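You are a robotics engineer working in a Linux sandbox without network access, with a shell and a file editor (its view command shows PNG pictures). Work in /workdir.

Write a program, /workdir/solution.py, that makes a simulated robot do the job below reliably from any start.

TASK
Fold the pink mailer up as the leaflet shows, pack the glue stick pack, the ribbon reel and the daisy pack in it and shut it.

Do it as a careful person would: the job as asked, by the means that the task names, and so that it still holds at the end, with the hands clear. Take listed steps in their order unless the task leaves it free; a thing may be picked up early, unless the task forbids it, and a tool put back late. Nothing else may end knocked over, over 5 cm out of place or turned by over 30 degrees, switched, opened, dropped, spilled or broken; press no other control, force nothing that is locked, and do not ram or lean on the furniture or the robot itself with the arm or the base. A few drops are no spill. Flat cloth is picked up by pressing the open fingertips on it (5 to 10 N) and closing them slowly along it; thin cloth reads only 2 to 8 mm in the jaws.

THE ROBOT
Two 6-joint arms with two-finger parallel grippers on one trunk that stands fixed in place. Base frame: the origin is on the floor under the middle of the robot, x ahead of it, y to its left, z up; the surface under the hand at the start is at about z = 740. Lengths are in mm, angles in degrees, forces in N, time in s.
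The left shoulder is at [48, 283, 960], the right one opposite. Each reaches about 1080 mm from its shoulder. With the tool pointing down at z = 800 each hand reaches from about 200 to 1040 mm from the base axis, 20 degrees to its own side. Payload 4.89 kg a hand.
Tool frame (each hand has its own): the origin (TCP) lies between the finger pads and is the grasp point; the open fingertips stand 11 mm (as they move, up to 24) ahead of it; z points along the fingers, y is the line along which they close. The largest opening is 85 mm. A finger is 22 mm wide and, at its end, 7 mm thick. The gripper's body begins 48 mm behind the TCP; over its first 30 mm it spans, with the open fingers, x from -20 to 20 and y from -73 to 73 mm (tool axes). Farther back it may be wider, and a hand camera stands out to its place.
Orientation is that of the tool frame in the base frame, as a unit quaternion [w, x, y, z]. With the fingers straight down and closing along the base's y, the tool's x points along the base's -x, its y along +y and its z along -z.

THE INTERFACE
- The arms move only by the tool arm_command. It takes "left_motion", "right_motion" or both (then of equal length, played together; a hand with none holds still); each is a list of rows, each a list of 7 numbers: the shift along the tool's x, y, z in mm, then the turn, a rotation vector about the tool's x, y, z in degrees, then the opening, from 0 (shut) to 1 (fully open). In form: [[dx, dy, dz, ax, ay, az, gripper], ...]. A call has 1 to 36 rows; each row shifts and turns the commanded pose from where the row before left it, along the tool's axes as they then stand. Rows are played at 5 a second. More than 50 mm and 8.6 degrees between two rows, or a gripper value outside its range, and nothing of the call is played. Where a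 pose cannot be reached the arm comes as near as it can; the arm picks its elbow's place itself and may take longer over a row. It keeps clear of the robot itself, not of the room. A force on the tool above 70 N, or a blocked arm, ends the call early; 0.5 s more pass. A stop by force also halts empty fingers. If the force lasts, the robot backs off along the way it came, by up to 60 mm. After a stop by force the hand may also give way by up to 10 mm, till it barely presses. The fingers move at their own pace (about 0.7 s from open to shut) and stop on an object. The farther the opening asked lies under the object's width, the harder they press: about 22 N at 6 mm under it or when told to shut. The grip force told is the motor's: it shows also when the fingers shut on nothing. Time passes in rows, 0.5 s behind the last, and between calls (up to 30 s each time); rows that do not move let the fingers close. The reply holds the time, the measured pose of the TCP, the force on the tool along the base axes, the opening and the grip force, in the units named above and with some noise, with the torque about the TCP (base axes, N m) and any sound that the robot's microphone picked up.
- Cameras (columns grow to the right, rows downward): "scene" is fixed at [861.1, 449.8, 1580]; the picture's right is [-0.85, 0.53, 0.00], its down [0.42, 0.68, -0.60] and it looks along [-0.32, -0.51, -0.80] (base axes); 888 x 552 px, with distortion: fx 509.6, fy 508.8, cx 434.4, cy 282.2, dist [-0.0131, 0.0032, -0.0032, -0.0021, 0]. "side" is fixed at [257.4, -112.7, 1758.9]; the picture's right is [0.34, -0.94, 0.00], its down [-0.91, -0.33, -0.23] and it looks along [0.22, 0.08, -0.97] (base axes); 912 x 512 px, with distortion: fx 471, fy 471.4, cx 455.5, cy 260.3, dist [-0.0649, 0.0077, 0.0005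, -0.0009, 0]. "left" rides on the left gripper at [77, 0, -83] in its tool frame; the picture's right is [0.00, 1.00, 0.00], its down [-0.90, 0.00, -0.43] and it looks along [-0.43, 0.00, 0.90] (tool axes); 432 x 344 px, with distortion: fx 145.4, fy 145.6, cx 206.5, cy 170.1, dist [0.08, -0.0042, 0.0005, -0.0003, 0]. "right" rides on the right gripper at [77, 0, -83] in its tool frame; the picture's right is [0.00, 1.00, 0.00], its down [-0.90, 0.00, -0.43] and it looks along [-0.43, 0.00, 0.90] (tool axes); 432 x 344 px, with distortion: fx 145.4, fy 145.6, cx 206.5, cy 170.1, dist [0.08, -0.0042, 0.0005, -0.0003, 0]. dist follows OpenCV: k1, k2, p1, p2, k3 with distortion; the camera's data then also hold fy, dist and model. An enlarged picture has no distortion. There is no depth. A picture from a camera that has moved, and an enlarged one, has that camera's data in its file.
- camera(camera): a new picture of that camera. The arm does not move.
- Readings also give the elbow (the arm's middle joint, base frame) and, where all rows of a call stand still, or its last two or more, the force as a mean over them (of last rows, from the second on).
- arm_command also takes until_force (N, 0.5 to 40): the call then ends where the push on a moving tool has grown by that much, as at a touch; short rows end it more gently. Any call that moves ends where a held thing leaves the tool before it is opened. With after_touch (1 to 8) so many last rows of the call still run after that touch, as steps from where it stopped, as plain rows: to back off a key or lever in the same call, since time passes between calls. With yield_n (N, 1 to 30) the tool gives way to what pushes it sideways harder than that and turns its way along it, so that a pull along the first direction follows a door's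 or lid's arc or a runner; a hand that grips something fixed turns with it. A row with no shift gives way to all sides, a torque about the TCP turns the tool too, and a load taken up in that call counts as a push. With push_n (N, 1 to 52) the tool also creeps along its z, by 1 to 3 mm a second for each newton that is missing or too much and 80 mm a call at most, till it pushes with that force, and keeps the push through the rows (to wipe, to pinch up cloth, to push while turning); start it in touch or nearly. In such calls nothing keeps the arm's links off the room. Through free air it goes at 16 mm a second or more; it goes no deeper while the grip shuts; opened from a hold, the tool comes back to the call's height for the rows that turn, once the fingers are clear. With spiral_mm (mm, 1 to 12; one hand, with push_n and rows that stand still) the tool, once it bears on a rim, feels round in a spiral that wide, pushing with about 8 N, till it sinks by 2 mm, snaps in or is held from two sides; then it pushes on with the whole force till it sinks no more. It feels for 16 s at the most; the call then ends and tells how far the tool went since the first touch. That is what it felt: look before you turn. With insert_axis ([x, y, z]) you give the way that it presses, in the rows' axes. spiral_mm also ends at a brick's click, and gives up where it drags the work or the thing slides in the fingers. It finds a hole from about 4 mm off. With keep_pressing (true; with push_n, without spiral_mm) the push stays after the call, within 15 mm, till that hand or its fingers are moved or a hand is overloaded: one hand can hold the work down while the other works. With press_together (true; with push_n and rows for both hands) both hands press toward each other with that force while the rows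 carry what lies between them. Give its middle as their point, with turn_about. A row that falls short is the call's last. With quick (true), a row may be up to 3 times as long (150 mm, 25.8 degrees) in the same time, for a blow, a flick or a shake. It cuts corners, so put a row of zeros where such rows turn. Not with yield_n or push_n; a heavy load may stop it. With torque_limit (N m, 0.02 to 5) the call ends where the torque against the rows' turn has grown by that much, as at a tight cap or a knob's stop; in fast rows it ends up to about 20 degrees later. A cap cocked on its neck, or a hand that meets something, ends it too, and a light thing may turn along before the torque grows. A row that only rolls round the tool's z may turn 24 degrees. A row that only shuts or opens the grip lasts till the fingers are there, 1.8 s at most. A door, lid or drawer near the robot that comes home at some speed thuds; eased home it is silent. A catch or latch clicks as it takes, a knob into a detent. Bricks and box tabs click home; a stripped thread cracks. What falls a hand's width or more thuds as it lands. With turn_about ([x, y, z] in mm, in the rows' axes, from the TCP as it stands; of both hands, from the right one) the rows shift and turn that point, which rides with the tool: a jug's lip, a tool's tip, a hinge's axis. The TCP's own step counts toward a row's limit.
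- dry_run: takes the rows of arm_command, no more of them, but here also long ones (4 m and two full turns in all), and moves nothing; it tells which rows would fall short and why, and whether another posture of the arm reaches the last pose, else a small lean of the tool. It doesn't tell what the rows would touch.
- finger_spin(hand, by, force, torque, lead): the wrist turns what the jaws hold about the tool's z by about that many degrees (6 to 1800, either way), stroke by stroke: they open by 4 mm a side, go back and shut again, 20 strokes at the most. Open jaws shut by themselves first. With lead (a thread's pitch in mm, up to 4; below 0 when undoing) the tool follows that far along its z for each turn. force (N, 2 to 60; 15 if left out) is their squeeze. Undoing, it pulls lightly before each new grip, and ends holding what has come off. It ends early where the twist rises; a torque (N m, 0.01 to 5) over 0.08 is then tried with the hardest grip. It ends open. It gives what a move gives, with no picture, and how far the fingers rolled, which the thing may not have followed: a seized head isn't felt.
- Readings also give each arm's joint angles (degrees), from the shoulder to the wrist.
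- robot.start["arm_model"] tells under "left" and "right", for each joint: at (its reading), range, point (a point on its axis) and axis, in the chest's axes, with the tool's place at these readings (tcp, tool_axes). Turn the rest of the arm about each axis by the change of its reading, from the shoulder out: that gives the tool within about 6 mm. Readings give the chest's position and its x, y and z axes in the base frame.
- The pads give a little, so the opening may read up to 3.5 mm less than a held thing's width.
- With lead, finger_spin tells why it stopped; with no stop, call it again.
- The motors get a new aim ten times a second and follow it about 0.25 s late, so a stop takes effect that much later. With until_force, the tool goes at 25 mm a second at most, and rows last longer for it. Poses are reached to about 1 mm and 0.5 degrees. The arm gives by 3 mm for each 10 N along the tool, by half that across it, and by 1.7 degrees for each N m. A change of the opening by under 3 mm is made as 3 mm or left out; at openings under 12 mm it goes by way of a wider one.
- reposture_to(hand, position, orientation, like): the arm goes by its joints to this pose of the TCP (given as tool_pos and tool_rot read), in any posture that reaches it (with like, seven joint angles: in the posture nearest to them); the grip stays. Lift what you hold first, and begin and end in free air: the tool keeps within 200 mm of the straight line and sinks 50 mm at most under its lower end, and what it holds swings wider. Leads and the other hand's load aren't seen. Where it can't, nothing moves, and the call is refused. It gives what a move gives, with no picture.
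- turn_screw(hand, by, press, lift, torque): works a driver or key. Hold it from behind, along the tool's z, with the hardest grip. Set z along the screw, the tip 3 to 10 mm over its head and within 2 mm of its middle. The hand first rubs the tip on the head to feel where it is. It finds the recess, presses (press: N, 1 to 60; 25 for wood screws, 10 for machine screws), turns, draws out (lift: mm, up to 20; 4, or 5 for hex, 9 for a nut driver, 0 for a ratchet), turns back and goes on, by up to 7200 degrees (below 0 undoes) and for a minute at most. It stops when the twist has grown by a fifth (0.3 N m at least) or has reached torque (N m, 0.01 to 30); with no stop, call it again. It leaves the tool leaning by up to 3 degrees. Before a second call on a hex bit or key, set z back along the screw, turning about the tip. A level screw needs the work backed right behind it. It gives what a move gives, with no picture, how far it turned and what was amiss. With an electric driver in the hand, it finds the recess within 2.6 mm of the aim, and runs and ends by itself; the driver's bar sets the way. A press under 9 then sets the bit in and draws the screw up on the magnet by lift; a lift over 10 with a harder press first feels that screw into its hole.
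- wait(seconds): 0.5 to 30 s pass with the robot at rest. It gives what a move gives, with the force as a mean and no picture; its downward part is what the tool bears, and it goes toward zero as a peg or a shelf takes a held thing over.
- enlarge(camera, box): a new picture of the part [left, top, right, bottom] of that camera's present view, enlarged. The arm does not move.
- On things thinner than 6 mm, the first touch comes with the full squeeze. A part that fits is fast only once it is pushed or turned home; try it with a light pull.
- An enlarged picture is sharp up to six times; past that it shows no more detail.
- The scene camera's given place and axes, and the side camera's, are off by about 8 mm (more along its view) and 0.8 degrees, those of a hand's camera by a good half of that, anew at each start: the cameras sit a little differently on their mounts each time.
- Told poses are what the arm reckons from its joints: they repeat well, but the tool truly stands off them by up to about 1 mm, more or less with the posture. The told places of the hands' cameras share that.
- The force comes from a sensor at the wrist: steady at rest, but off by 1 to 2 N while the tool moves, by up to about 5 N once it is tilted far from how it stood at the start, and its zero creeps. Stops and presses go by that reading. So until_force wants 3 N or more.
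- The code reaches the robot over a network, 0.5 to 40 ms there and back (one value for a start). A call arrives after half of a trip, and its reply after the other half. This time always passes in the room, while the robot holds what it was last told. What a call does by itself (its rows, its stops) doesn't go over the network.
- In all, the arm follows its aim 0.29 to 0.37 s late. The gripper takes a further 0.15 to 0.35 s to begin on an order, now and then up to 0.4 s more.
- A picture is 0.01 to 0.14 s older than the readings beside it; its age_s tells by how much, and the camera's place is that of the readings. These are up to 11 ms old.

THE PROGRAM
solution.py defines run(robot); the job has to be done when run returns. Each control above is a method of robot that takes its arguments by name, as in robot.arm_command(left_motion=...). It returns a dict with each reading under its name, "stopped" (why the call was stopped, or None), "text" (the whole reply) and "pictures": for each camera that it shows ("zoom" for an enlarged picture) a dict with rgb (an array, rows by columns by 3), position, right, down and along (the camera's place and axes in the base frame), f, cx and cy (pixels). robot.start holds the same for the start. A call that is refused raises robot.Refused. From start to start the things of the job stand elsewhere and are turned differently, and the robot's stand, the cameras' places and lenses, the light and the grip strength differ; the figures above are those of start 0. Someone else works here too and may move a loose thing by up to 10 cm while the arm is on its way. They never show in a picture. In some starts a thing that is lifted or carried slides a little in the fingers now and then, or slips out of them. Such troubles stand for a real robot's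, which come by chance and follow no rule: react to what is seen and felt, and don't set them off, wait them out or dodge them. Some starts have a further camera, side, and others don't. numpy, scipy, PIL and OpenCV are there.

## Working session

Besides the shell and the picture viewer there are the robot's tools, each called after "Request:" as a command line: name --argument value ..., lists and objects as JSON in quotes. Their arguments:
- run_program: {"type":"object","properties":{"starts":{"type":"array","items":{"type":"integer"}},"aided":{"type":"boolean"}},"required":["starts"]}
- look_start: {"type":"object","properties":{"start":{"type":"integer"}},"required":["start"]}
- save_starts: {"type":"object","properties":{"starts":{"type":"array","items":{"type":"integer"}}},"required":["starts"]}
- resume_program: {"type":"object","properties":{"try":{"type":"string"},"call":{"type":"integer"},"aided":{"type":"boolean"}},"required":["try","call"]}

Start 0 reads:
t: 0.0
left_tool_pos: [571.2, 241.5, 1001.7]
left_tool_rot: [0.0, -0.001, 1.0, 0.0]
left_contact_force: [0.0, 0.0, 0.0]
left_moment: [0.0, 0.0, 0.0]
left_width: 85.3
left_finger_force: 0.1
left_joint angles: [5.0, 7.8, 0.0, 102.7, 110.6, 90.0, 5.0]
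left_elbow: [116.9, 408.1, 1380.9]
right_tool_pos: [567.8, -319.4, 1074.8]
right_tool_rot: [0.0, 0.0, 1.0, 0.0]
right_contact_force: [0.0, 0.0, 0.0]
right_moment: [0.0, 0.0, 0.0]
right_width: 85.3
right_finger_force: 0.0
right_joint angles: [-3.8, 1.9, 0.0, 98.1, 100.0, 90.0, -3.8]
right_elbow: [74.0, -414.0, 1384.7]
chest position: [-0.0, 0.3, 960.0]
chest axes: [[1.0, 0.0004, 0.0], [-0.0004, 1.0, 0.0], [0.0, 0.0, 1.0]]
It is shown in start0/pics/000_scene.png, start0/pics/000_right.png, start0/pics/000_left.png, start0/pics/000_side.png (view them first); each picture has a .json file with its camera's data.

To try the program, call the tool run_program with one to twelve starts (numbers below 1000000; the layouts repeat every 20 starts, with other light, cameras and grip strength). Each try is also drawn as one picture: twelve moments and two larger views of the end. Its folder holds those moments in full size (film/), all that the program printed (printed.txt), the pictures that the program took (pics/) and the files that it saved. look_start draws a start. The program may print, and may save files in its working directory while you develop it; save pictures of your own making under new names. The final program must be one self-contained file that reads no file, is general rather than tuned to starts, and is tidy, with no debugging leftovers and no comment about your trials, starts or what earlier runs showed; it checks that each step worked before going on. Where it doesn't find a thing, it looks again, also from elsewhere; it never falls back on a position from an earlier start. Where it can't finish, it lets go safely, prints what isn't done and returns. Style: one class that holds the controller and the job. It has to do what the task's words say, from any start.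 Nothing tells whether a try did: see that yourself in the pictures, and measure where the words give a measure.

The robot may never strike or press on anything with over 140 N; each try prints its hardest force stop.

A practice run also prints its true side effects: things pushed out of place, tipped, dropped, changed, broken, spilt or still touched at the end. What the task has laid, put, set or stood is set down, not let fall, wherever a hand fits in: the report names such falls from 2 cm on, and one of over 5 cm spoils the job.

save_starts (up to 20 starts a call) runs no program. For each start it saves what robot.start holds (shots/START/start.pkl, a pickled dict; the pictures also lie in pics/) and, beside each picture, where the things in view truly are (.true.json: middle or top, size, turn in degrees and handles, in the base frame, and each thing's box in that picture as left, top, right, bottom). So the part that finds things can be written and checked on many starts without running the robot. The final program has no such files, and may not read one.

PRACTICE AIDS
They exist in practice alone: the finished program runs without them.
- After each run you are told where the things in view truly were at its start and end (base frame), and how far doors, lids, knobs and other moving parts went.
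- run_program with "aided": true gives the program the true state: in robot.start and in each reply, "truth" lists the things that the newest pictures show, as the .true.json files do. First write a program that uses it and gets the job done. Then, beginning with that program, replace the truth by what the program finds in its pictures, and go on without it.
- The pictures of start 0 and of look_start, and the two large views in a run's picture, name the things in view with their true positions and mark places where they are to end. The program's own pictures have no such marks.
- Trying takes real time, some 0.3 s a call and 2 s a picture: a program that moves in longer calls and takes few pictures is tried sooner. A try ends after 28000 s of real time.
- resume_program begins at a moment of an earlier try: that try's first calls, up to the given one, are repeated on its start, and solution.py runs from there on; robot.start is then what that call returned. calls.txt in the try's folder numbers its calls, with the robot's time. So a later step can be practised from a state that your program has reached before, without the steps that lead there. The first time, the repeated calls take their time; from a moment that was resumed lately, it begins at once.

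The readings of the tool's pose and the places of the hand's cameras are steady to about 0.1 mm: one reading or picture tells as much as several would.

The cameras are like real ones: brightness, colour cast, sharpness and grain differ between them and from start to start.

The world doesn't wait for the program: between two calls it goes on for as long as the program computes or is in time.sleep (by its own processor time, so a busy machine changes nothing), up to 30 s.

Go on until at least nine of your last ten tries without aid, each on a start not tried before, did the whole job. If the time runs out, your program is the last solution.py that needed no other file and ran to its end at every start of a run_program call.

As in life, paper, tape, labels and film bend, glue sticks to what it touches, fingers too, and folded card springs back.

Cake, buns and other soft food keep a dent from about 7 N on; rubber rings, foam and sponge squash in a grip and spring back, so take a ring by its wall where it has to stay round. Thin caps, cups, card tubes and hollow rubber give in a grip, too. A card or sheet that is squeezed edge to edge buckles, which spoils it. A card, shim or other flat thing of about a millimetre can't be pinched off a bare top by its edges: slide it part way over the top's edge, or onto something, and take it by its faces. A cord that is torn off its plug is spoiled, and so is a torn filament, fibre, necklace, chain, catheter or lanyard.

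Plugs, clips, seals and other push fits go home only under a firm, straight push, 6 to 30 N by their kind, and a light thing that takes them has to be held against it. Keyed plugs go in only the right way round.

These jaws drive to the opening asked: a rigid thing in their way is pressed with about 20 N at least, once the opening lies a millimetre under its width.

```bash
cd /workdir; ls -laR . | head -60; nproc; free -g; python3 -V; pip list 2>/dev/null | head -60
```

```text
.:
total 16
drwxr-xr-x  4 agent agent 4096 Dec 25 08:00 .
drwxr-xr-x 22 root  root  4096 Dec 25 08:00 ..
drwxr-xr-x  2 agent agent 4096 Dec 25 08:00 pics
drwxr-xr-x  3 agent agent 4096 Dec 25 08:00 start0

./pics:
total 8
drwxr-xr-x 2 agent agent 4096 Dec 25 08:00 .
drwxr-xr-x 4 agent agent 4096 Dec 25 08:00 ..

./start0:
total 12
drwxr-xr-x 3 agent agent 4096 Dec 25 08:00 .
drwxr-xr-x 4 agent agent 4096 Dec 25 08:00 ..
drwxr-xr-x 2 agent agent 4096 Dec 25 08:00 pics

./start0/pics:
total 1856
drwxr-xr-x 2 agent agent   4096 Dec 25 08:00 .
drwxr-xr-x 3 agent agent   4096 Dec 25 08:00 ..
-rw-r--r-- 1 agent agent    269 Jan  1  1970 000_left.json
-rw-r--r-- 1 agent agent 227289 Jan  1  1970 000_left.png
-rw-r--r-- 1 agent agent    268 Jan  1  1970 000_right.json
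-rw-r--r-- 1 agent agent 206163 Jan  1  1970 000_right.png
-rw-r--r-- 1 agent agent    270 Jan  1  1970 000_scene.json
-rw-r--r-- 1 agent agent 729790 Jan  1  1970 000_scene.png
-rw-r--r-- 1 agent agent    276 Jan  1  1970 000_side.json
-rw-r--r-- 1 agent agent 702987 Jan  1  1970 000_side.png
2
               total        used        free      shared  buff/cache   available
Mem:               3           0           3           0           0           3
Swap:              0           0           0
Python 3.13.15
```

View /workdir/start0/pics/000_scene.png

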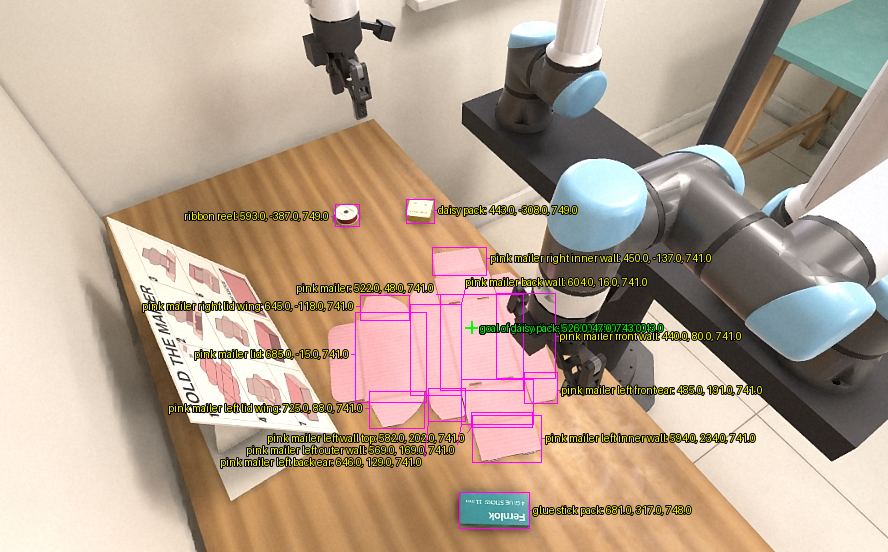

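View /workdir/start0/pics/000_side.png

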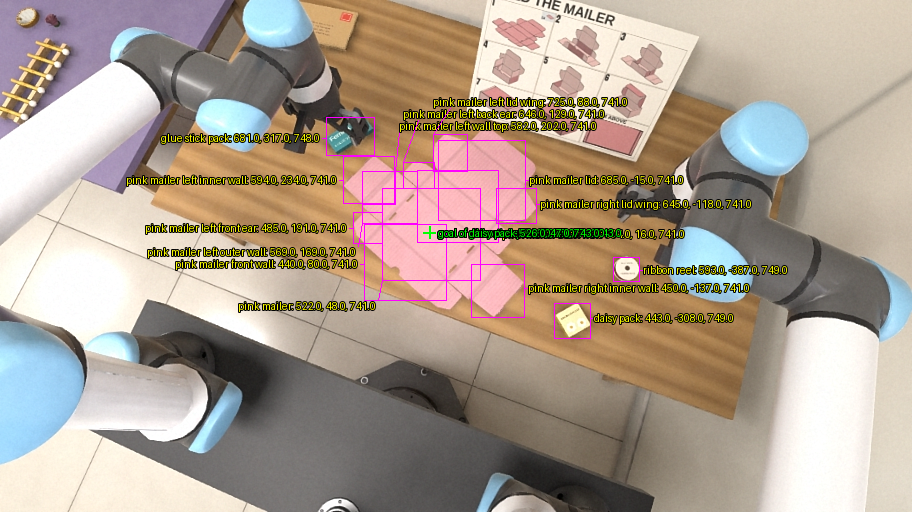

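View /workdir/start0/pics/000_left.png

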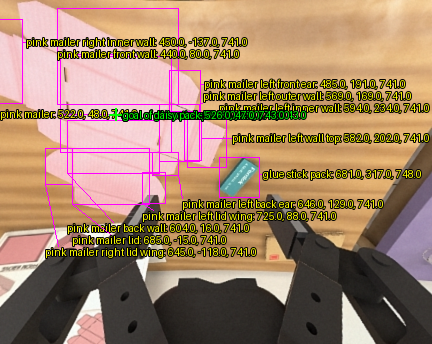

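View /workdir/start0/pics/000_right.png

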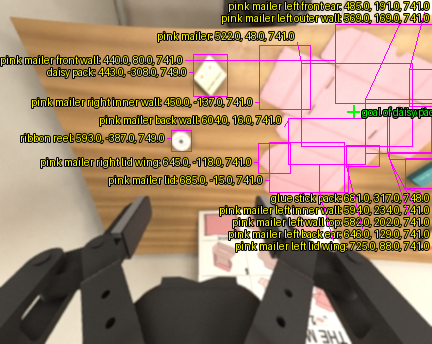

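Request:
save_starts --starts '[0,1,2,3,4,5,6,7,8,9,10,11,12,13,14,15,16,17,18,19]'

```text
shots/0: start.pkl, pics/000_scene.true.json, pics/000_right.true.json, pics/000_left.true.json, pics/000_side.true.json
shots/1: start.pkl, pics/000_scene.true.json, pics/000_right.true.json, pics/000_left.true.json, pics/000_side.true.json
shots/2: start.pkl, pics/000_scene.true.json, pics/000_right.true.json, pics/000_left.true.json, pics/000_side.true.json
shots/3: start.pkl, pics/000_scene.true.json, pics/000_right.true.json, pics/000_left.true.json, pics/000_side.true.json
shots/4: start.pkl, pics/000_scene.true.json, pics/000_right.true.json, pics/000_left.true.json, pics/000_side.true.json
shots/5: start.pkl, pics/000_scene.true.json, pics/000_right.true.json, pics/000_left.true.json, pics/000_side.true.json
shots/6: start.pkl, pics/000_scene.true.json, pics/000_right.true.json, pics/000_left.true.json, pics/000_side.true.json
shots/7: start.pkl, pics/000_scene.true.json, pics/000_right.true.json, pics/000_left.true.json, pics/000_side.true.json
shots/8: start.pkl, pics/000_scene.true.json, pics/000_right.true.json, pics/000_left.true.json, pics/000_side.true.json
shots/9: start.pkl, pics/000_scene.true.json, pics/000_right.true.json, pics/000_left.true.json, pics/000_side.true.json
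shots/10: start.pkl, pics/000_scene.true.json, pics/000_right.true.json, pics/000_left.true.json, pics/000_side.true.json
shots/11: start.pkl, pics/000_scene.true.json, pics/000_right.true.json, pics/000_left.true.json, pics/000_side.true.json
shots/12: start.pkl, pics/000_scene.true.json, pics/000_right.true.json, pics/000_left.true.json, pics/000_side.true.json
shots/13: start.pkl, pics/000_scene.true.json, pics/000_right.true.json, pics/000_left.true.json, pics/000_side.true.json
shots/14: start.pkl, pics/000_scene.true.json, pics/000_right.true.json, pics/000_left.true.json, pics/000_side.true.json
shots/15: start.pkl, pics/000_scene.true.json, pics/000_right.true.json, pics/000_left.true.json, pics/000_side.true.json
shots/16: start.pkl, pics/000_scene.true.json, pics/000_right.true.json, pics/000_left.true.json, pics/000_side.true.json
shots/17: start.pkl, pics/000_scene.true.json, pics/000_right.true.json, pics/000_left.true.json, pics/000_side.true.json
shots/18: start.pkl, pics/000_scene.true.json, pics/000_right.true.json, pics/000_left.true.json, pics/000_side.true.json
shots/19: start.pkl, pics/000_scene.true.json, pics/000_right.true.json, pics/000_left.true.json, pics/000_side.true.json
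```

```bash
cd /workdir; cat start0/pics/*.json; python3 -c "
import numpy, scipy, cv2, PIL; print(numpy.__version__, scipy.__version__, cv2.__version__, PIL.__version__)"; python3 -c "import matplotlib; print(matplotlib.__version__)"; python3 -c "import mujoco"; df -h /workdir
```

```text
{"position": [495.6, 240.0, 1084.8], "right": [-0.0013, 1.0, 0.0015], "down": [0.9027, 0.0005, 0.4304], "along": [0.4303, 0.0019, -0.9027], "f": 145.4, "cx": 206.5, "cy": 170.1, "fy": 145.6, "dist": [0.08, -0.0042, 0.0005, -0.0003, 0], "model": "radial", "age_s": 0.12}{"position": [491.2, -319.2, 1158.7], "right": [-0.0005, 1.0, 0.0017], "down": [0.9028, -0.0003, 0.43], "along": [0.43, 0.0018, -0.9028], "f": 145.4, "cx": 206.5, "cy": 170.1, "fy": 145.6, "dist": [0.08, -0.0042, 0.0005, -0.0003, 0], "model": "radial", "age_s": 0.104}{"position": [861.1, 449.8, 1580.0], "right": [-0.8502, 0.5265, 0.0], "down": [0.4212, 0.6801, -0.6], "along": [-0.3159, -0.5101, -0.8], "f": 509.6, "cx": 434.4, "cy": 282.2, "fy": 508.8, "dist": [-0.0131, 0.0032, -0.0032, -0.0021, 0], "model": "radial", "age_s": 0.101}{"position": [257.4, -112.7, 1758.9], "right": [0.3399, -0.9405, 0.0], "down": [-0.9148, -0.3306, -0.2321], "along": [0.2183, 0.0789, -0.9727], "f": 471.0, "cx": 455.5, "cy": 260.3, "fy": 471.4, "dist": [-0.0649, 0.0077, 0.0005, -0.0009, 0], "model": "radial", "age_s": 0.097}2.3.5 1.16.1 4.12.0 12.3.0
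Filesystem      Size  Used Avail Use% Mounted on
/dev/vda        252G  1.5G   80G   2% /Traceback (most recent call last):
  File "<string>", line 1, in <module>
    import matplotlib; print(matplotlib.__version__)
    ^^^^^^^^^^^^^^^^^
ModuleNotFoundError: No module named 'matplotlib'
```

```bash
cd /workdir; ls shots/0 shots/0/pics; python3 - <<'E'
import json,pickle
d=json.load(open('shots/0/pics/000_scene.true.json'))
if isinstance(d,dict):
    for k,v in d.items():
        if isinstance(v,list):
            print(k)
            for x in v: print('  ',x)
        else: print(k,v)
else:
    for x in d: print(x)
s=pickle.load(open('shots/0/start.pkl','rb'))
for k,v in s.items():
    if k!='pictures': print(k,repr(v))
for k,v in s['pictures'].items():
    print(k,{a:(b if a!='rgb' else b.shape) for a,b in v.items()})
E
```

```text
shots/0:
pics
start.pkl

shots/0/pics:
000_left.json
000_left.png
000_left.true.json
000_right.json
000_right.png
000_right.true.json
000_scene.json
000_scene.png
000_scene.true.json
000_side.json
000_side.png
000_side.true.json
time_s 0.0
things
   {'name': 'pink mailer', 'centre': [522.0, 48.0, 741.0], 'size': [196.0, 113.0, 3.0], 'yaw': -111.0, 'tilt': 0, 'foot_top_z': [740.0, 743.0], 'box': [440, 294, 523, 390]}
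   {'name': 'glue stick pack', 'centre': [681.0, 317.0, 748.0], 'size': [105.0, 46.0, 16.0], 'yaw': -34.0, 'tilt': 0, 'foot_top_z': [740.0, 756.0], 'box': [459, 492, 529, 528]}
   {'name': 'pink mailer inside', 'top': [526.0, 47.0, 743.0], 'size': [152.0, 86.0], 'yaw': -111.0}
   {'name': 'ribbon reel', 'centre': [593.0, -387.0, 749.0], 'size': [52.0, 52.0, 18.0], 'yaw': 111.0, 'tilt': 0, 'foot_top_z': [740.0, 758.0], 'box': [335, 204, 359, 226]}
   {'name': 'daisy pack', 'centre': [443.0, -308.0, 749.0], 'size': [55.0, 55.0, 18.0], 'yaw': 139.0, 'tilt': 0, 'foot_top_z': [740.0, 758.0], 'box': [406, 199, 434, 223]}
   {'name': 'pink mailer left inner wall', 'centre': [594.0, 234.0, 741.0], 'handles': [[603.0, 255.0, 741.0]], 'moves': 'turns', 'axis': [0.93, -0.36, 0.0], 'pivot': [583.0, 205.0, 741.0], 'now': 0.0, 'shut_open': [90.0, 0.0], 'box': [472, 415, 541, 462]}
   {'name': 'pink mailer left wall top', 'centre': [582.0, 202.0, 741.0], 'moves': 'turns', 'axis': [0.93, -0.36, 0.0], 'pivot': [581.0, 199.0, 741.0], 'now': 0.0, 'shut_open': [90.0, 0.0], 'box': [471, 412, 532, 427]}
   {'name': 'pink mailer left outer wall', 'centre': [569.0, 169.0, 741.0], 'moves': 'turns', 'axis': [0.93, -0.36, 0.0], 'pivot': [558.0, 140.0, 741.0], 'now': -0.0, 'shut_open': [90.0, 0.0], 'box': [461, 379, 533, 424]}
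   {'name': 'pink mailer left front ear', 'centre': [485.0, 191.0, 741.0], 'handles': [[495.0, 208.0, 741.0]], 'moves': 'turns', 'axis': [0.93, -0.36, 0.0], 'pivot': [474.0, 169.0, 741.0], 'now': -0.0, 'shut_open': [90.0, 0.0], 'box': [524, 372, 557, 403]}
   {'name': 'pink mailer left back ear', 'centre': [646.0, 129.0, 741.0], 'handles': [[650.0, 148.0, 741.0]], 'moves': 'turns', 'axis': [0.93, -0.36, 0.0], 'pivot': [639.0, 104.0, 741.0], 'now': 0.0, 'shut_open': [90.0, 0.0], 'box': [428, 388, 465, 421]}
   {'name': 'pink mailer front wall', 'centre': [440.0, 80.0, 741.0], 'moves': 'turns', 'axis': [0.36, 0.93, 0.0], 'pivot': [469.0, 69.0, 741.0], 'now': 0.0, 'shut_open': [90.0, 0.0], 'box': [496, 293, 555, 378]}
   {'name': 'pink mailer left lid wing', 'centre': [725.0, 88.0, 741.0], 'handles': [[744.0, 105.0, 741.0]], 'moves': 'turns', 'axis': [0.93, -0.36, 0.0], 'pivot': [715.0, 67.0, 741.0], 'now': 0.0, 'shut_open': [90.0, 0.0], 'box': [369, 391, 424, 428]}
   {'name': 'pink mailer back wall', 'centre': [604.0, 16.0, 741.0], 'moves': 'turns', 'axis': [-0.36, -0.93, 0.0], 'pivot': [575.0, 28.0, 741.0], 'now': -0.0, 'shut_open': [90.0, 0.0], 'box': [410, 304, 461, 395]}
   {'name': 'pink mailer lid', 'centre': [685.0, -15.0, 741.0], 'moves': 'turns', 'axis': [-0.36, -0.93, 0.0], 'pivot': [633.0, 5.0, 741.0], 'now': -0.0, 'shut_open': [90.0, 0.0], 'box': [355, 312, 426, 402]}
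   {'name': 'pink mailer right lid wing', 'centre': [645.0, -118.0, 741.0], 'handles': [[647.0, -143.0, 741.0]], 'moves': 'turns', 'axis': [-0.93, 0.36, 0.0], 'pivot': [652.0, -96.0, 741.0], 'now': 0.0, 'shut_open': [90.0, 0.0], 'box': [360, 295, 409, 320]}
   {'name': 'pink mailer right inner wall', 'centre': [450.0, -137.0, 741.0], 'handles': [[442.0, -159.0, 741.0]], 'moves': 'turns', 'axis': [-0.93, 0.36, 0.0], 'pivot': [461.0, -108.0, 741.0], 'now': 0.0, 'shut_open': [90.0, 0.0], 'box': [432, 247, 486, 275]}
stopped None
text 't: 0.0\nleft_tool_pos: [571.2, 241.5, 1001.7]\nleft_tool_rot: [0.0, -0.001, 1.0, 0.0]\nleft_contact_force: [0.0, 0.0, 0.0]\nleft_moment: [0.0, 0.0, 0.0]\nleft_width: 85.3\nleft_finger_force: 0.1\nleft_joint angles: [5.0, 7.8, 0.0, 102.7, 110.6, 90.0, 5.0]\nleft_elbow: [116.9, 408.1, 1380.9]\nright_tool_pos: [567.8, -319.4, 1074.8]\nright_tool_rot: [0.0, 0.0, 1.0, 0.0]\nright_contact_force: [0.0, 0.0, 0.0]\nright_moment: [0.0, 0.0, 0.0]\nright_width: 85.3\nright_finger_force: 0.0\nright_joint angles: [-3.8, 1.9, 0.0, 98.1, 100.0, 90.0, -3.8]\nright_elbow: [74.0, -414.0, 1384.7]\nchest position: [-0.0, 0.3, 960.0]\nchest axes: [[1.0, 0.0004, 0.0], [-0.0004, 1.0, 0.0], [0.0, 0.0, 1.0]]'
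t 0.0
left_tool_pos [571.2, 241.5, 1001.7]
left_tool_rot [0.0, -0.001, 1.0, 0.0]
left_contact_force [0.0, 0.0, 0.0]
left_moment [0.0, 0.0, 0.0]
left_width 85.3
left_finger_force 0.1
left_joint angles [5.0, 7.8, 0.0, 102.7, 110.6, 90.0, 5.0]
left_elbow [116.9, 408.1, 1380.9]
right_tool_pos [567.8, -319.4, 1074.8]
right_tool_rot [0.0, 0.0, 1.0, 0.0]
right_contact_force [0.0, 0.0, 0.0]
right_moment [0.0, 0.0, 0.0]
right_width 85.3
right_finger_force 0.0
right_joint angles [-3.8, 1.9, 0.0, 98.1, 100.0, 90.0, -3.8]
right_elbow [74.0, -414.0, 1384.7]
chest position [-0.0, 0.3, 960.0]
chest axes [[1.0, 0.0004, 0.0], [-0.0004, 1.0, 0.0], [0.0, 0.0, 1.0]]
arm_model {'left': {'at': [4.96, 7.78, 0.0, 102.74, 110.56, 89.99, 4.99], 'range': [[-170.0, 170.0], [-95.0, 112.0], [0.0, 0.0], [2.0, 164.0], [-66.0, 273.0], [-170.0, 170.0], [-175.0, 175.0]], 'point': [[60.0, 420.0, 0.0], [48.1, 282.5, 0.0], [48.1, 282.5, 0.0], [116.7, 408.0, 421.1], [482.5, 376.3, 283.7], [471.5, 249.8, 283.7], [571.2, 241.1, 183.8]], 'axis': [[0.0, 0.0, -1.0], [0.0865, 0.9963, 0.0], [0.0, 0.0, 0.0], [0.0865, 0.9963, 0.0], [-0.0865, -0.9963, 0.0], [0.9963, -0.0865, 0.0007], [-0.0007, 0.0003, 1.0]], 'slides': [False, False, False, False, False, False, False], 'tcp': [571.3, 241.1, 41.7], 'tool_axes': [[-1.0, -0.0005, -0.0007], [-0.0005, 1.0, -0.0003], [0.0007, -0.0003, -1.0]]}, 'right': {'at': [-3.83, 1.86, 0.0, 98.12, 99.99, 90.0, -3.84], 'range': [[-170.0, 170.0], [-95.0, 112.0], [0.0, 0.0], [2.0, 164.0], [-66.0, 273.0], [-170.0, 170.0], [-175.0, 175.0]], 'point': [[60.0, -420.0, 0.0], [69.2, -282.3, 0.0], [69.2, -282.3, 0.0], [74.2, -413.9, 424.8], [459.4, -439.7, 356.8], [467.9, -313.0, 356.8], [567.7, -319.7, 256.9]], 'axis': [[0.0, 0.0, 1.0], [0.0667, 0.9978, 0.0], [0.0, 0.0, 0.0], [0.0667, 0.9978, 0.0],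 [-0.0667, -0.9978, 0.0], [-0.9978, 0.0667, -0.0001], [0.0001, -0.0001, -1.0]], 'slides': [False, False, False, False, False, False, False], 'tcp': [567.7, -319.7, 114.8], 'tool_axes': [[-1.0, -0.0002, -0.0001], [-0.0002, 1.0, -0.0001], [0.0001, -0.0001, -1.0]]}}
scene {'position': array([ 861.1,  449.8, 1580. ]), 'right': array([-0.8502,  0.5265,  0.    ]), 'down': array([ 0.4212,  0.6801, -0.6   ]), 'along': array([-0.3159, -0.5101, -0.8   ]), 'f': 509.6, 'cx': 434.4, 'cy': 282.2, 'fy': 508.8, 'dist': array([-0.0131,  0.0032, -0.0032, -0.0021,  0.    ]), 'model': 'radial', 'age_s': 0.101, 'rgb': (552, 888, 3)}
right {'position': array([ 491.2, -319.2, 1158.7]), 'right': array([-5.0e-04,  1.0e+00,  1.7e-03]), 'down': array([ 9.028e-01, -3.000e-04,  4.300e-01]), 'along': array([ 0.43  ,  0.0018, -0.9028]), 'f': 145.4, 'cx': 206.5, 'cy': 170.1, 'fy': 145.6, 'dist': array([ 0.08  , -0.0042,  0.0005, -0.0003,  0.    ]), 'model': 'radial', 'age_s': 0.104, 'rgb': (344, 432, 3)}
left {'position': array([ 495.6,  240. , 1084.8]), 'right': array([-0.0013,  1.    ,  0.0015]), 'down': array([9.027e-01, 5.000e-04, 4.304e-01]), 'along': array([ 0.4303,  0.0019, -0.9027]), 'f': 145.4, 'cx': 206.5, 'cy': 170.1, 'fy': 145.6, 'dist': array([ 0.08  , -0.0042,  0.0005, -0.0003,  0.    ]), 'model': 'radial', 'age_s': 0.12, 'rgb': (344, 432, 3)}
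side {'position': array([ 257.4, -112.7, 1758.9]), 'right': array([ 0.3399, -0.9405,  0.    ]), 'down': array([-0.9148, -0.3306, -0.2321]), 'along': array([ 0.2183,  0.0789, -0.9727]), 'f': 471.0, 'cx': 455.5, 'cy': 260.3, 'fy': 471.4, 'dist': array([-0.0649,  0.0077,  0.0005, -0.0009,  0.    ]), 'model': 'radial', 'age_s': 0.097, 'rgb': (512, 912, 3)}
```

```bash
cd /workdir; mkdir -p v; python3 - <<'E'
import json,pickle,numpy as np,cv2
ims=[]
for i in range(20):
    s=pickle.load(open(f'shots/{i}/start.pkl','rb'))
    th={}
    for c in ['scene','side','left','right']:
        for t in json.load(open(f'shots/{i}/pics/000_{c}.true.json'))['things']:
            th.setdefault(t['name'],t)
    print(i, s['left_tool_pos'], s['right_tool_pos'], s['chest position'], s['pictures']['scene']['position'], s['pictures']['side']['position'],s['pictures']['left']['f'])
    for n,t in th.items():
        if 'size' in t: print('    ',n,t.get('centre',t.get('top')),t['size'],t['yaw'])
    im=cv2.cvtColor(s['pictures']['scene']['rgb'],cv2.COLOR_RGB2BGR)
    im=cv2.resize(im,(592,368))
    cv2.putText(im,str(i),(5,25),0,1,(0,0,255),2)
    ims.append(im)
for k in range(2):
    sub=ims[k*10:k*10+10]+[np.zeros_like(ims[0])]*2
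    cv2.imwrite(f'v/scenes{k}.jpg',np.vstack([np.hstack(sub[r*3:r*3+3]) for r in range(4)]))
E
```

```text
0 [571.2, 241.5, 1001.7] [567.8, -319.4, 1074.8] [-0.0, 0.3, 960.0] [ 861.1  449.8 1580. ] [ 257.4 -112.7 1758.9] 145.4
     pink mailer [522.0, 48.0, 741.0] [196.0, 113.0, 3.0] -111.0
     glue stick pack [681.0, 317.0, 748.0] [105.0, 46.0, 16.0] -34.0
     pink mailer inside [526.0, 47.0, 743.0] [152.0, 86.0] -111.0
     ribbon reel [593.0, -387.0, 749.0] [52.0, 52.0, 18.0] 111.0
     daisy pack [443.0, -308.0, 749.0] [55.0, 55.0, 18.0] 139.0
1 [553.2, 414.3, 980.9] [530.7, -181.2, 1065.5] [0.0, -0.0, 960.0] [ 951.  -374.6 1628.8] [ 352.    31.8 1845.9] 145.4
     pink mailer [524.0, 143.0, 741.0] [196.0, 113.0, 3.0] -74.0
     glue stick pack [508.0, 498.0, 748.0] [105.0, 46.0, 16.0] -107.0
     pink mailer inside [527.0, 145.0, 743.0] [152.0, 86.0] -74.0
     ribbon reel [530.0, -367.0, 749.0] [52.0, 52.0, 18.0] 21.0
     daisy pack [440.0, -73.0, 749.0] [55.0, 55.0, 18.0] -39.0
2 [657.0, 204.2, 1003.3] [603.6, -324.4, 1008.6] [-0.1, -0.0, 960.0] [ 883.6 -690.5 1946. ] [ 362.7  210.9 1767.5] 145.4
     pink mailer [546.0, 34.0, 741.0] [196.0, 113.0, 3.0] -175.0
     glue stick pack [509.0, 313.0, 748.0] [105.0, 46.0, 16.0] 180.0
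     pink mailer inside [546.0, 30.0, 743.0] [152.0, 86.0] -175.0
     ribbon reel [421.0, -427.0, 749.0] [52.0, 52.0, 18.0] 80.0
     daisy pack [619.0, -376.0, 749.0] [55.0, 55.0, 18.0] 85.0
3 [643.4, 67.0, 1003.8] [527.6, -356.0, 1026.8] [0.0, -0.2, 960.0] [ 241.8  573.7 1345.4] [ 307.2 -455.7 2051.7] 145.4
     pink mailer [549.0, -126.0, 741.0] [196.0, 113.0, 3.0] -79.0
     glue stick pack [639.0, 212.0, 748.0] [105.0, 46.0, 16.0] -39.0
     pink mailer inside [553.0, -125.0, 743.0] [152.0, 86.0] -79.0
     ribbon reel [763.0, -290.0, 749.0] [52.0, 52.0, 18.0] 58.0
     daisy pack [600.0, -428.0, 749.0] [55.0, 55.0, 18.0] -52.0
4 [678.2, 194.8, 1012.4] [544.6, -392.3, 1042.9] [0.0, 0.0, 960.1] [ 833.2 -491.9 1609.8] [ 487.7   -5.9 1766.6] 145.4
     pink mailer [707.0, -147.0, 741.0] [196.0, 113.0, 3.0] -10.0
     glue stick pack [600.0, 288.0, 748.0] [105.0, 46.0, 16.0] 42.0
     pink mailer inside [708.0, -143.0, 743.0] [152.0, 86.0] -10.0
     ribbon reel [669.0, -322.0, 749.0] [52.0, 52.0, 18.0] 20.0
     daisy pack [562.0, -275.0, 749.0] [55.0, 55.0, 18.0] 92.0
     leaflet [1022.0, 109.0, 873.0] [420.0, 193.0, 265.0] -85.0
5 [603.3, 88.9, 1048.7] [574.0, -296.4, 1020.2] [-0.0, -0.1, 960.0] [ 301.6  663.1 1415.8] [ 204.   -68.2 1723.9] 145.4
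     pink mailer [525.0, -74.0, 741.0] [196.0, 113.0, 3.0] -25.0
     glue stick pack [471.0, 274.0, 748.0] [105.0, 46.0, 16.0] 81.0
     pink mailer inside [527.0, -70.0, 743.0] [152.0, 86.0] -25.0
     ribbon reel [449.0, -244.0, 749.0] [52.0, 52.0, 18.0] -103.0
     daisy pack [652.0, -322.0, 749.0] [55.0, 55.0, 18.0] -125.0
6 [529.6, 183.2, 1057.3] [502.0, -332.9, 1033.9] [0.2, -0.1, 960.0] [ 536.7  335.9 1604.3] [ 471.4 -299.3 1725.2] 145.4
     pink mailer [710.0, 9.0, 741.0] [196.0, 113.0, 3.0] -154.0
     glue stick pack [769.0, 208.0, 748.0] [105.0, 46.0, 16.0] 13.0
     pink mailer inside [711.0, 6.0, 743.0] [152.0, 86.0] -154.0
     ribbon reel [660.0, -504.0, 749.0] [52.0, 52.0, 18.0] 114.0
     daisy pack [709.0, -311.0, 749.0] [55.0, 55.0, 18.0] 2.0
7 [551.4, 99.4, 995.8] [451.0, -448.7, 1038.4] [0.1, 0.0, 960.0] [1110.3  708.2 1693.5] [ 594.1  128.  1734.9] 145.4
     pink mailer [736.0, -194.0, 741.0] [196.0, 113.0, 3.0] -6.0
     glue stick pack [640.0, 143.0, 748.0] [105.0, 46.0, 16.0] 139.0
     pink mailer inside [737.0, -190.0, 743.0] [152.0, 86.0] -6.0
     ribbon reel [617.0, -401.0, 749.0] [52.0, 52.0, 18.0] -20.0
     daisy pack [757.0, -413.0, 749.0] [55.0, 55.0, 18.0] -13.0
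8 [552.8, 91.4, 1041.1] [558.9, -298.2, 1027.5] [-0.1, -0.0, 960.1] [  75.7  522.6 1406.3] [ 451.9 -200.8 1796.1] 145.4
     pink mailer [597.0, -47.0, 741.0] [196.0, 113.0, 3.0] -141.0
     glue stick pack [543.0, 299.0, 748.0] [105.0, 46.0, 16.0] 88.0
     pink mailer inside [600.0, -50.0, 743.0] [152.0, 86.0] -141.0
     ribbon reel [532.0, -287.0, 749.0] [52.0, 52.0, 18.0] 69.0
     daisy pack [610.0, -389.0, 749.0] [55.0, 55.0, 18.0] 150.0
9 [554.9, 221.5, 995.6] [664.0, -237.1, 1036.3] [-0.2, 0.0, 960.0] [ 982.9 -526.3 1505.4] [ 258.8  -13.1 1713.5] 145.4
     pink mailer [716.0, 30.0, 741.0] [196.0, 113.0, 3.0] 99.0
     glue stick pack [545.0, 285.0, 748.0] [105.0, 46.0, 16.0] -11.0
     pink mailer inside [712.0, 30.0, 743.0] [152.0, 86.0] 99.0
     ribbon reel [520.0, -181.0, 749.0] [52.0, 52.0, 18.0] 65.0
     daisy pack [711.0, -318.0, 749.0] [55.0, 55.0, 18.0] -34.0
10 [677.2, 388.6, 1032.7] [633.3, -150.9, 1052.3] [0.2, 0.0, 959.9] [ 962.8 -476.4 1540.5] [ 406.4   70.6 1834.2] 145.4
     pink mailer [532.0, 94.0, 741.0] [196.0, 113.0, 3.0] -79.0
     glue stick pack [620.0, 480.0, 748.0] [105.0, 46.0, 16.0] 128.0
     pink mailer inside [536.0, 95.0, 743.0] [152.0, 86.0] -79.0
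     ribbon reel [684.0, -134.0, 749.0] [52.0, 52.0, 18.0] -86.0
     daisy pack [701.0, -304.0, 749.0] [55.0, 55.0, 18.0] 23.0
11 [672.5, 186.9, 1013.7] [667.7, -454.3, 1019.3] [0.0, -0.1, 960.2] [  77.9  501.3 1349.7] [ 359.3   96.9 1734.6] 145.4
     pink mailer [476.0, -42.0, 741.0] [196.0, 113.0, 3.0] -75.0
     glue stick pack [611.0, 252.0, 748.0] [105.0, 46.0, 16.0] -122.0
     pink mailer inside [480.0, -41.0, 743.0] [152.0, 86.0] -75.0
     ribbon reel [659.0, -211.0, 749.0] [52.0, 52.0, 18.0] 132.0
     daisy pack [559.0, -356.0, 749.0] [55.0, 55.0, 18.0] 24.0
12 [585.5, 381.5, 1068.7] [675.7, -248.1, 1023.6] [-0.1, 0.0, 960.1] [ 397.3  833.8 1509.4] [ 191.8  142.9 1803.8] 145.4
     pink mailer [567.0, 130.0, 741.0] [196.0, 113.0, 3.0] -68.0
     glue stick pack [518.0, 485.0, 748.0] [105.0, 46.0, 16.0] 77.0
     pink mailer inside [571.0, 131.0, 743.0] [152.0, 86.0] -68.0
     ribbon reel [567.0, -223.0, 749.0] [52.0, 52.0, 18.0] 177.0
     daisy pack [537.0, -337.0, 749.0] [55.0, 55.0, 18.0] -92.0
13 [532.8, 262.8, 998.1] [535.6, -166.2, 1028.2] [0.1, -0.0, 959.9] [ 704.5  807.2 1374.6] [ 504.2 -214.4 1760.4] 145.4
     pink mailer [528.0, 73.0, 741.0] [196.0, 113.0, 3.0] -73.0
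     glue stick pack [628.0, 407.0, 748.0] [105.0, 46.0, 16.0] -49.0
     pink mailer inside [532.0, 74.0, 743.0] [152.0, 86.0] -73.0
     ribbon reel [659.0, -320.0, 749.0] [52.0, 52.0, 18.0] -141.0
     daisy pack [807.0, -140.0, 749.0] [55.0, 55.0, 18.0] 93.0
14 [642.7, 73.2, 1007.9] [496.0, -346.7, 1034.1] [0.2, 0.2, 960.2] [ 773.  -685.7 1477.9] [ 413.7   37.5 1762.2] 145.4
     pink mailer [551.0, -69.0, 741.0] [196.0, 113.0, 3.0] -92.0
     glue stick pack [592.0, 287.0, 748.0] [105.0, 46.0, 16.0] 16.0
     pink mailer inside [555.0, -69.0, 743.0] [152.0, 86.0] -92.0
     ribbon reel [499.0, -401.0, 749.0] [52.0, 52.0, 18.0] 79.0
     daisy pack [617.0, -387.0, 749.0] [55.0, 55.0, 18.0] 105.0
15 [527.0, 190.6, 1069.4] [559.7, -362.9, 975.9] [0.0, -0.1, 960.0] [ 858.4  514.8 1548.3] [ 397.2 -154.3 1786.2] 145.4
     pink mailer [609.0, -27.0, 741.0] [196.0, 113.0, 3.0] 121.0
     glue stick pack [594.0, 276.0, 748.0] [105.0, 46.0, 16.0] 127.0
     pink mailer inside [605.0, -29.0, 743.0] [152.0, 86.0] 121.0
     ribbon reel [604.0, -444.0, 749.0] [52.0, 52.0, 18.0] 118.0
     daisy pack [651.0, -303.0, 749.0] [55.0, 55.0, 18.0] 98.0
16 [551.6, 96.4, 1051.9] [680.6, -396.8, 1011.7] [-0.1, -0.1, 959.9] [ 886.8 -532.3 1584.7] [ 309.3 -112.9 1766.2] 145.4
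     pink mailer [491.0, -43.0, 741.0] [196.0, 113.0, 3.0] -107.0
     glue stick pack [477.0, 254.0, 748.0] [105.0, 46.0, 16.0] -17.0
     pink mailer inside [495.0, -44.0, 743.0] [152.0, 86.0] -107.0
     ribbon reel [428.0, -323.0, 749.0] [52.0, 52.0, 18.0] -149.0
     daisy pack [660.0, -399.0, 749.0] [55.0, 55.0, 18.0] 12.0
17 [544.2, 299.8, 1034.8] [634.3, -175.6, 1063.3] [0.1, -0.0, 960.0] [ 553.8  668.1 1565.7] [ 432.3   12.9 1753.6] 145.4
     pink mailer [581.0, 112.0, 741.0] [196.0, 113.0, 3.0] -64.0
     glue stick pack [634.0, 417.0, 748.0] [105.0, 46.0, 16.0] -84.0
     pink mailer inside [584.0, 114.0, 743.0] [152.0, 86.0] -64.0
     ribbon reel [527.0, -158.0, 749.0] [52.0, 52.0, 18.0] -65.0
     daisy pack [657.0, -224.0, 749.0] [55.0, 55.0, 18.0] -34.0
18 [568.1, 274.7, 1015.5] [546.5, -124.7, 1044.6] [-0.1, 0.0, 959.9] [1022.3 -364.3 1672.1] [ 275.2  112.3 1815.7] 145.4
     pink mailer [673.0, 109.0, 741.0] [196.0, 113.0, 3.0] 24.0
     glue stick pack [554.0, 516.0, 748.0] [105.0, 46.0, 16.0] -17.0
     pink mailer inside [671.0, 112.0, 743.0] [152.0, 86.0] 24.0
     ribbon reel [574.0, -320.0, 749.0] [52.0, 52.0, 18.0] -141.0
     daisy pack [609.0, -175.0, 749.0] [55.0, 55.0, 18.0] 130.0
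19 [635.3, 248.1, 982.8] [545.1, -260.5, 985.2] [-0.0, 0.0, 959.9] [ 253.4  984.2 1504.7] [ 422.1 -237.3 2040.7] 145.4
     pink mailer [677.0, 47.0, 741.0] [196.0, 113.0, 3.0] -72.0
     glue stick pack [687.0, 349.0, 748.0] [105.0, 46.0, 16.0] 138.0
     pink mailer inside [681.0, 48.0, 743.0] [152.0, 86.0] -72.0
     ribbon reel [729.0, -264.0, 749.0] [52.0, 52.0, 18.0] 59.0
     daisy pack [937.0, -144.0, 749.0] [55.0, 55.0, 18.0] 165.0
```

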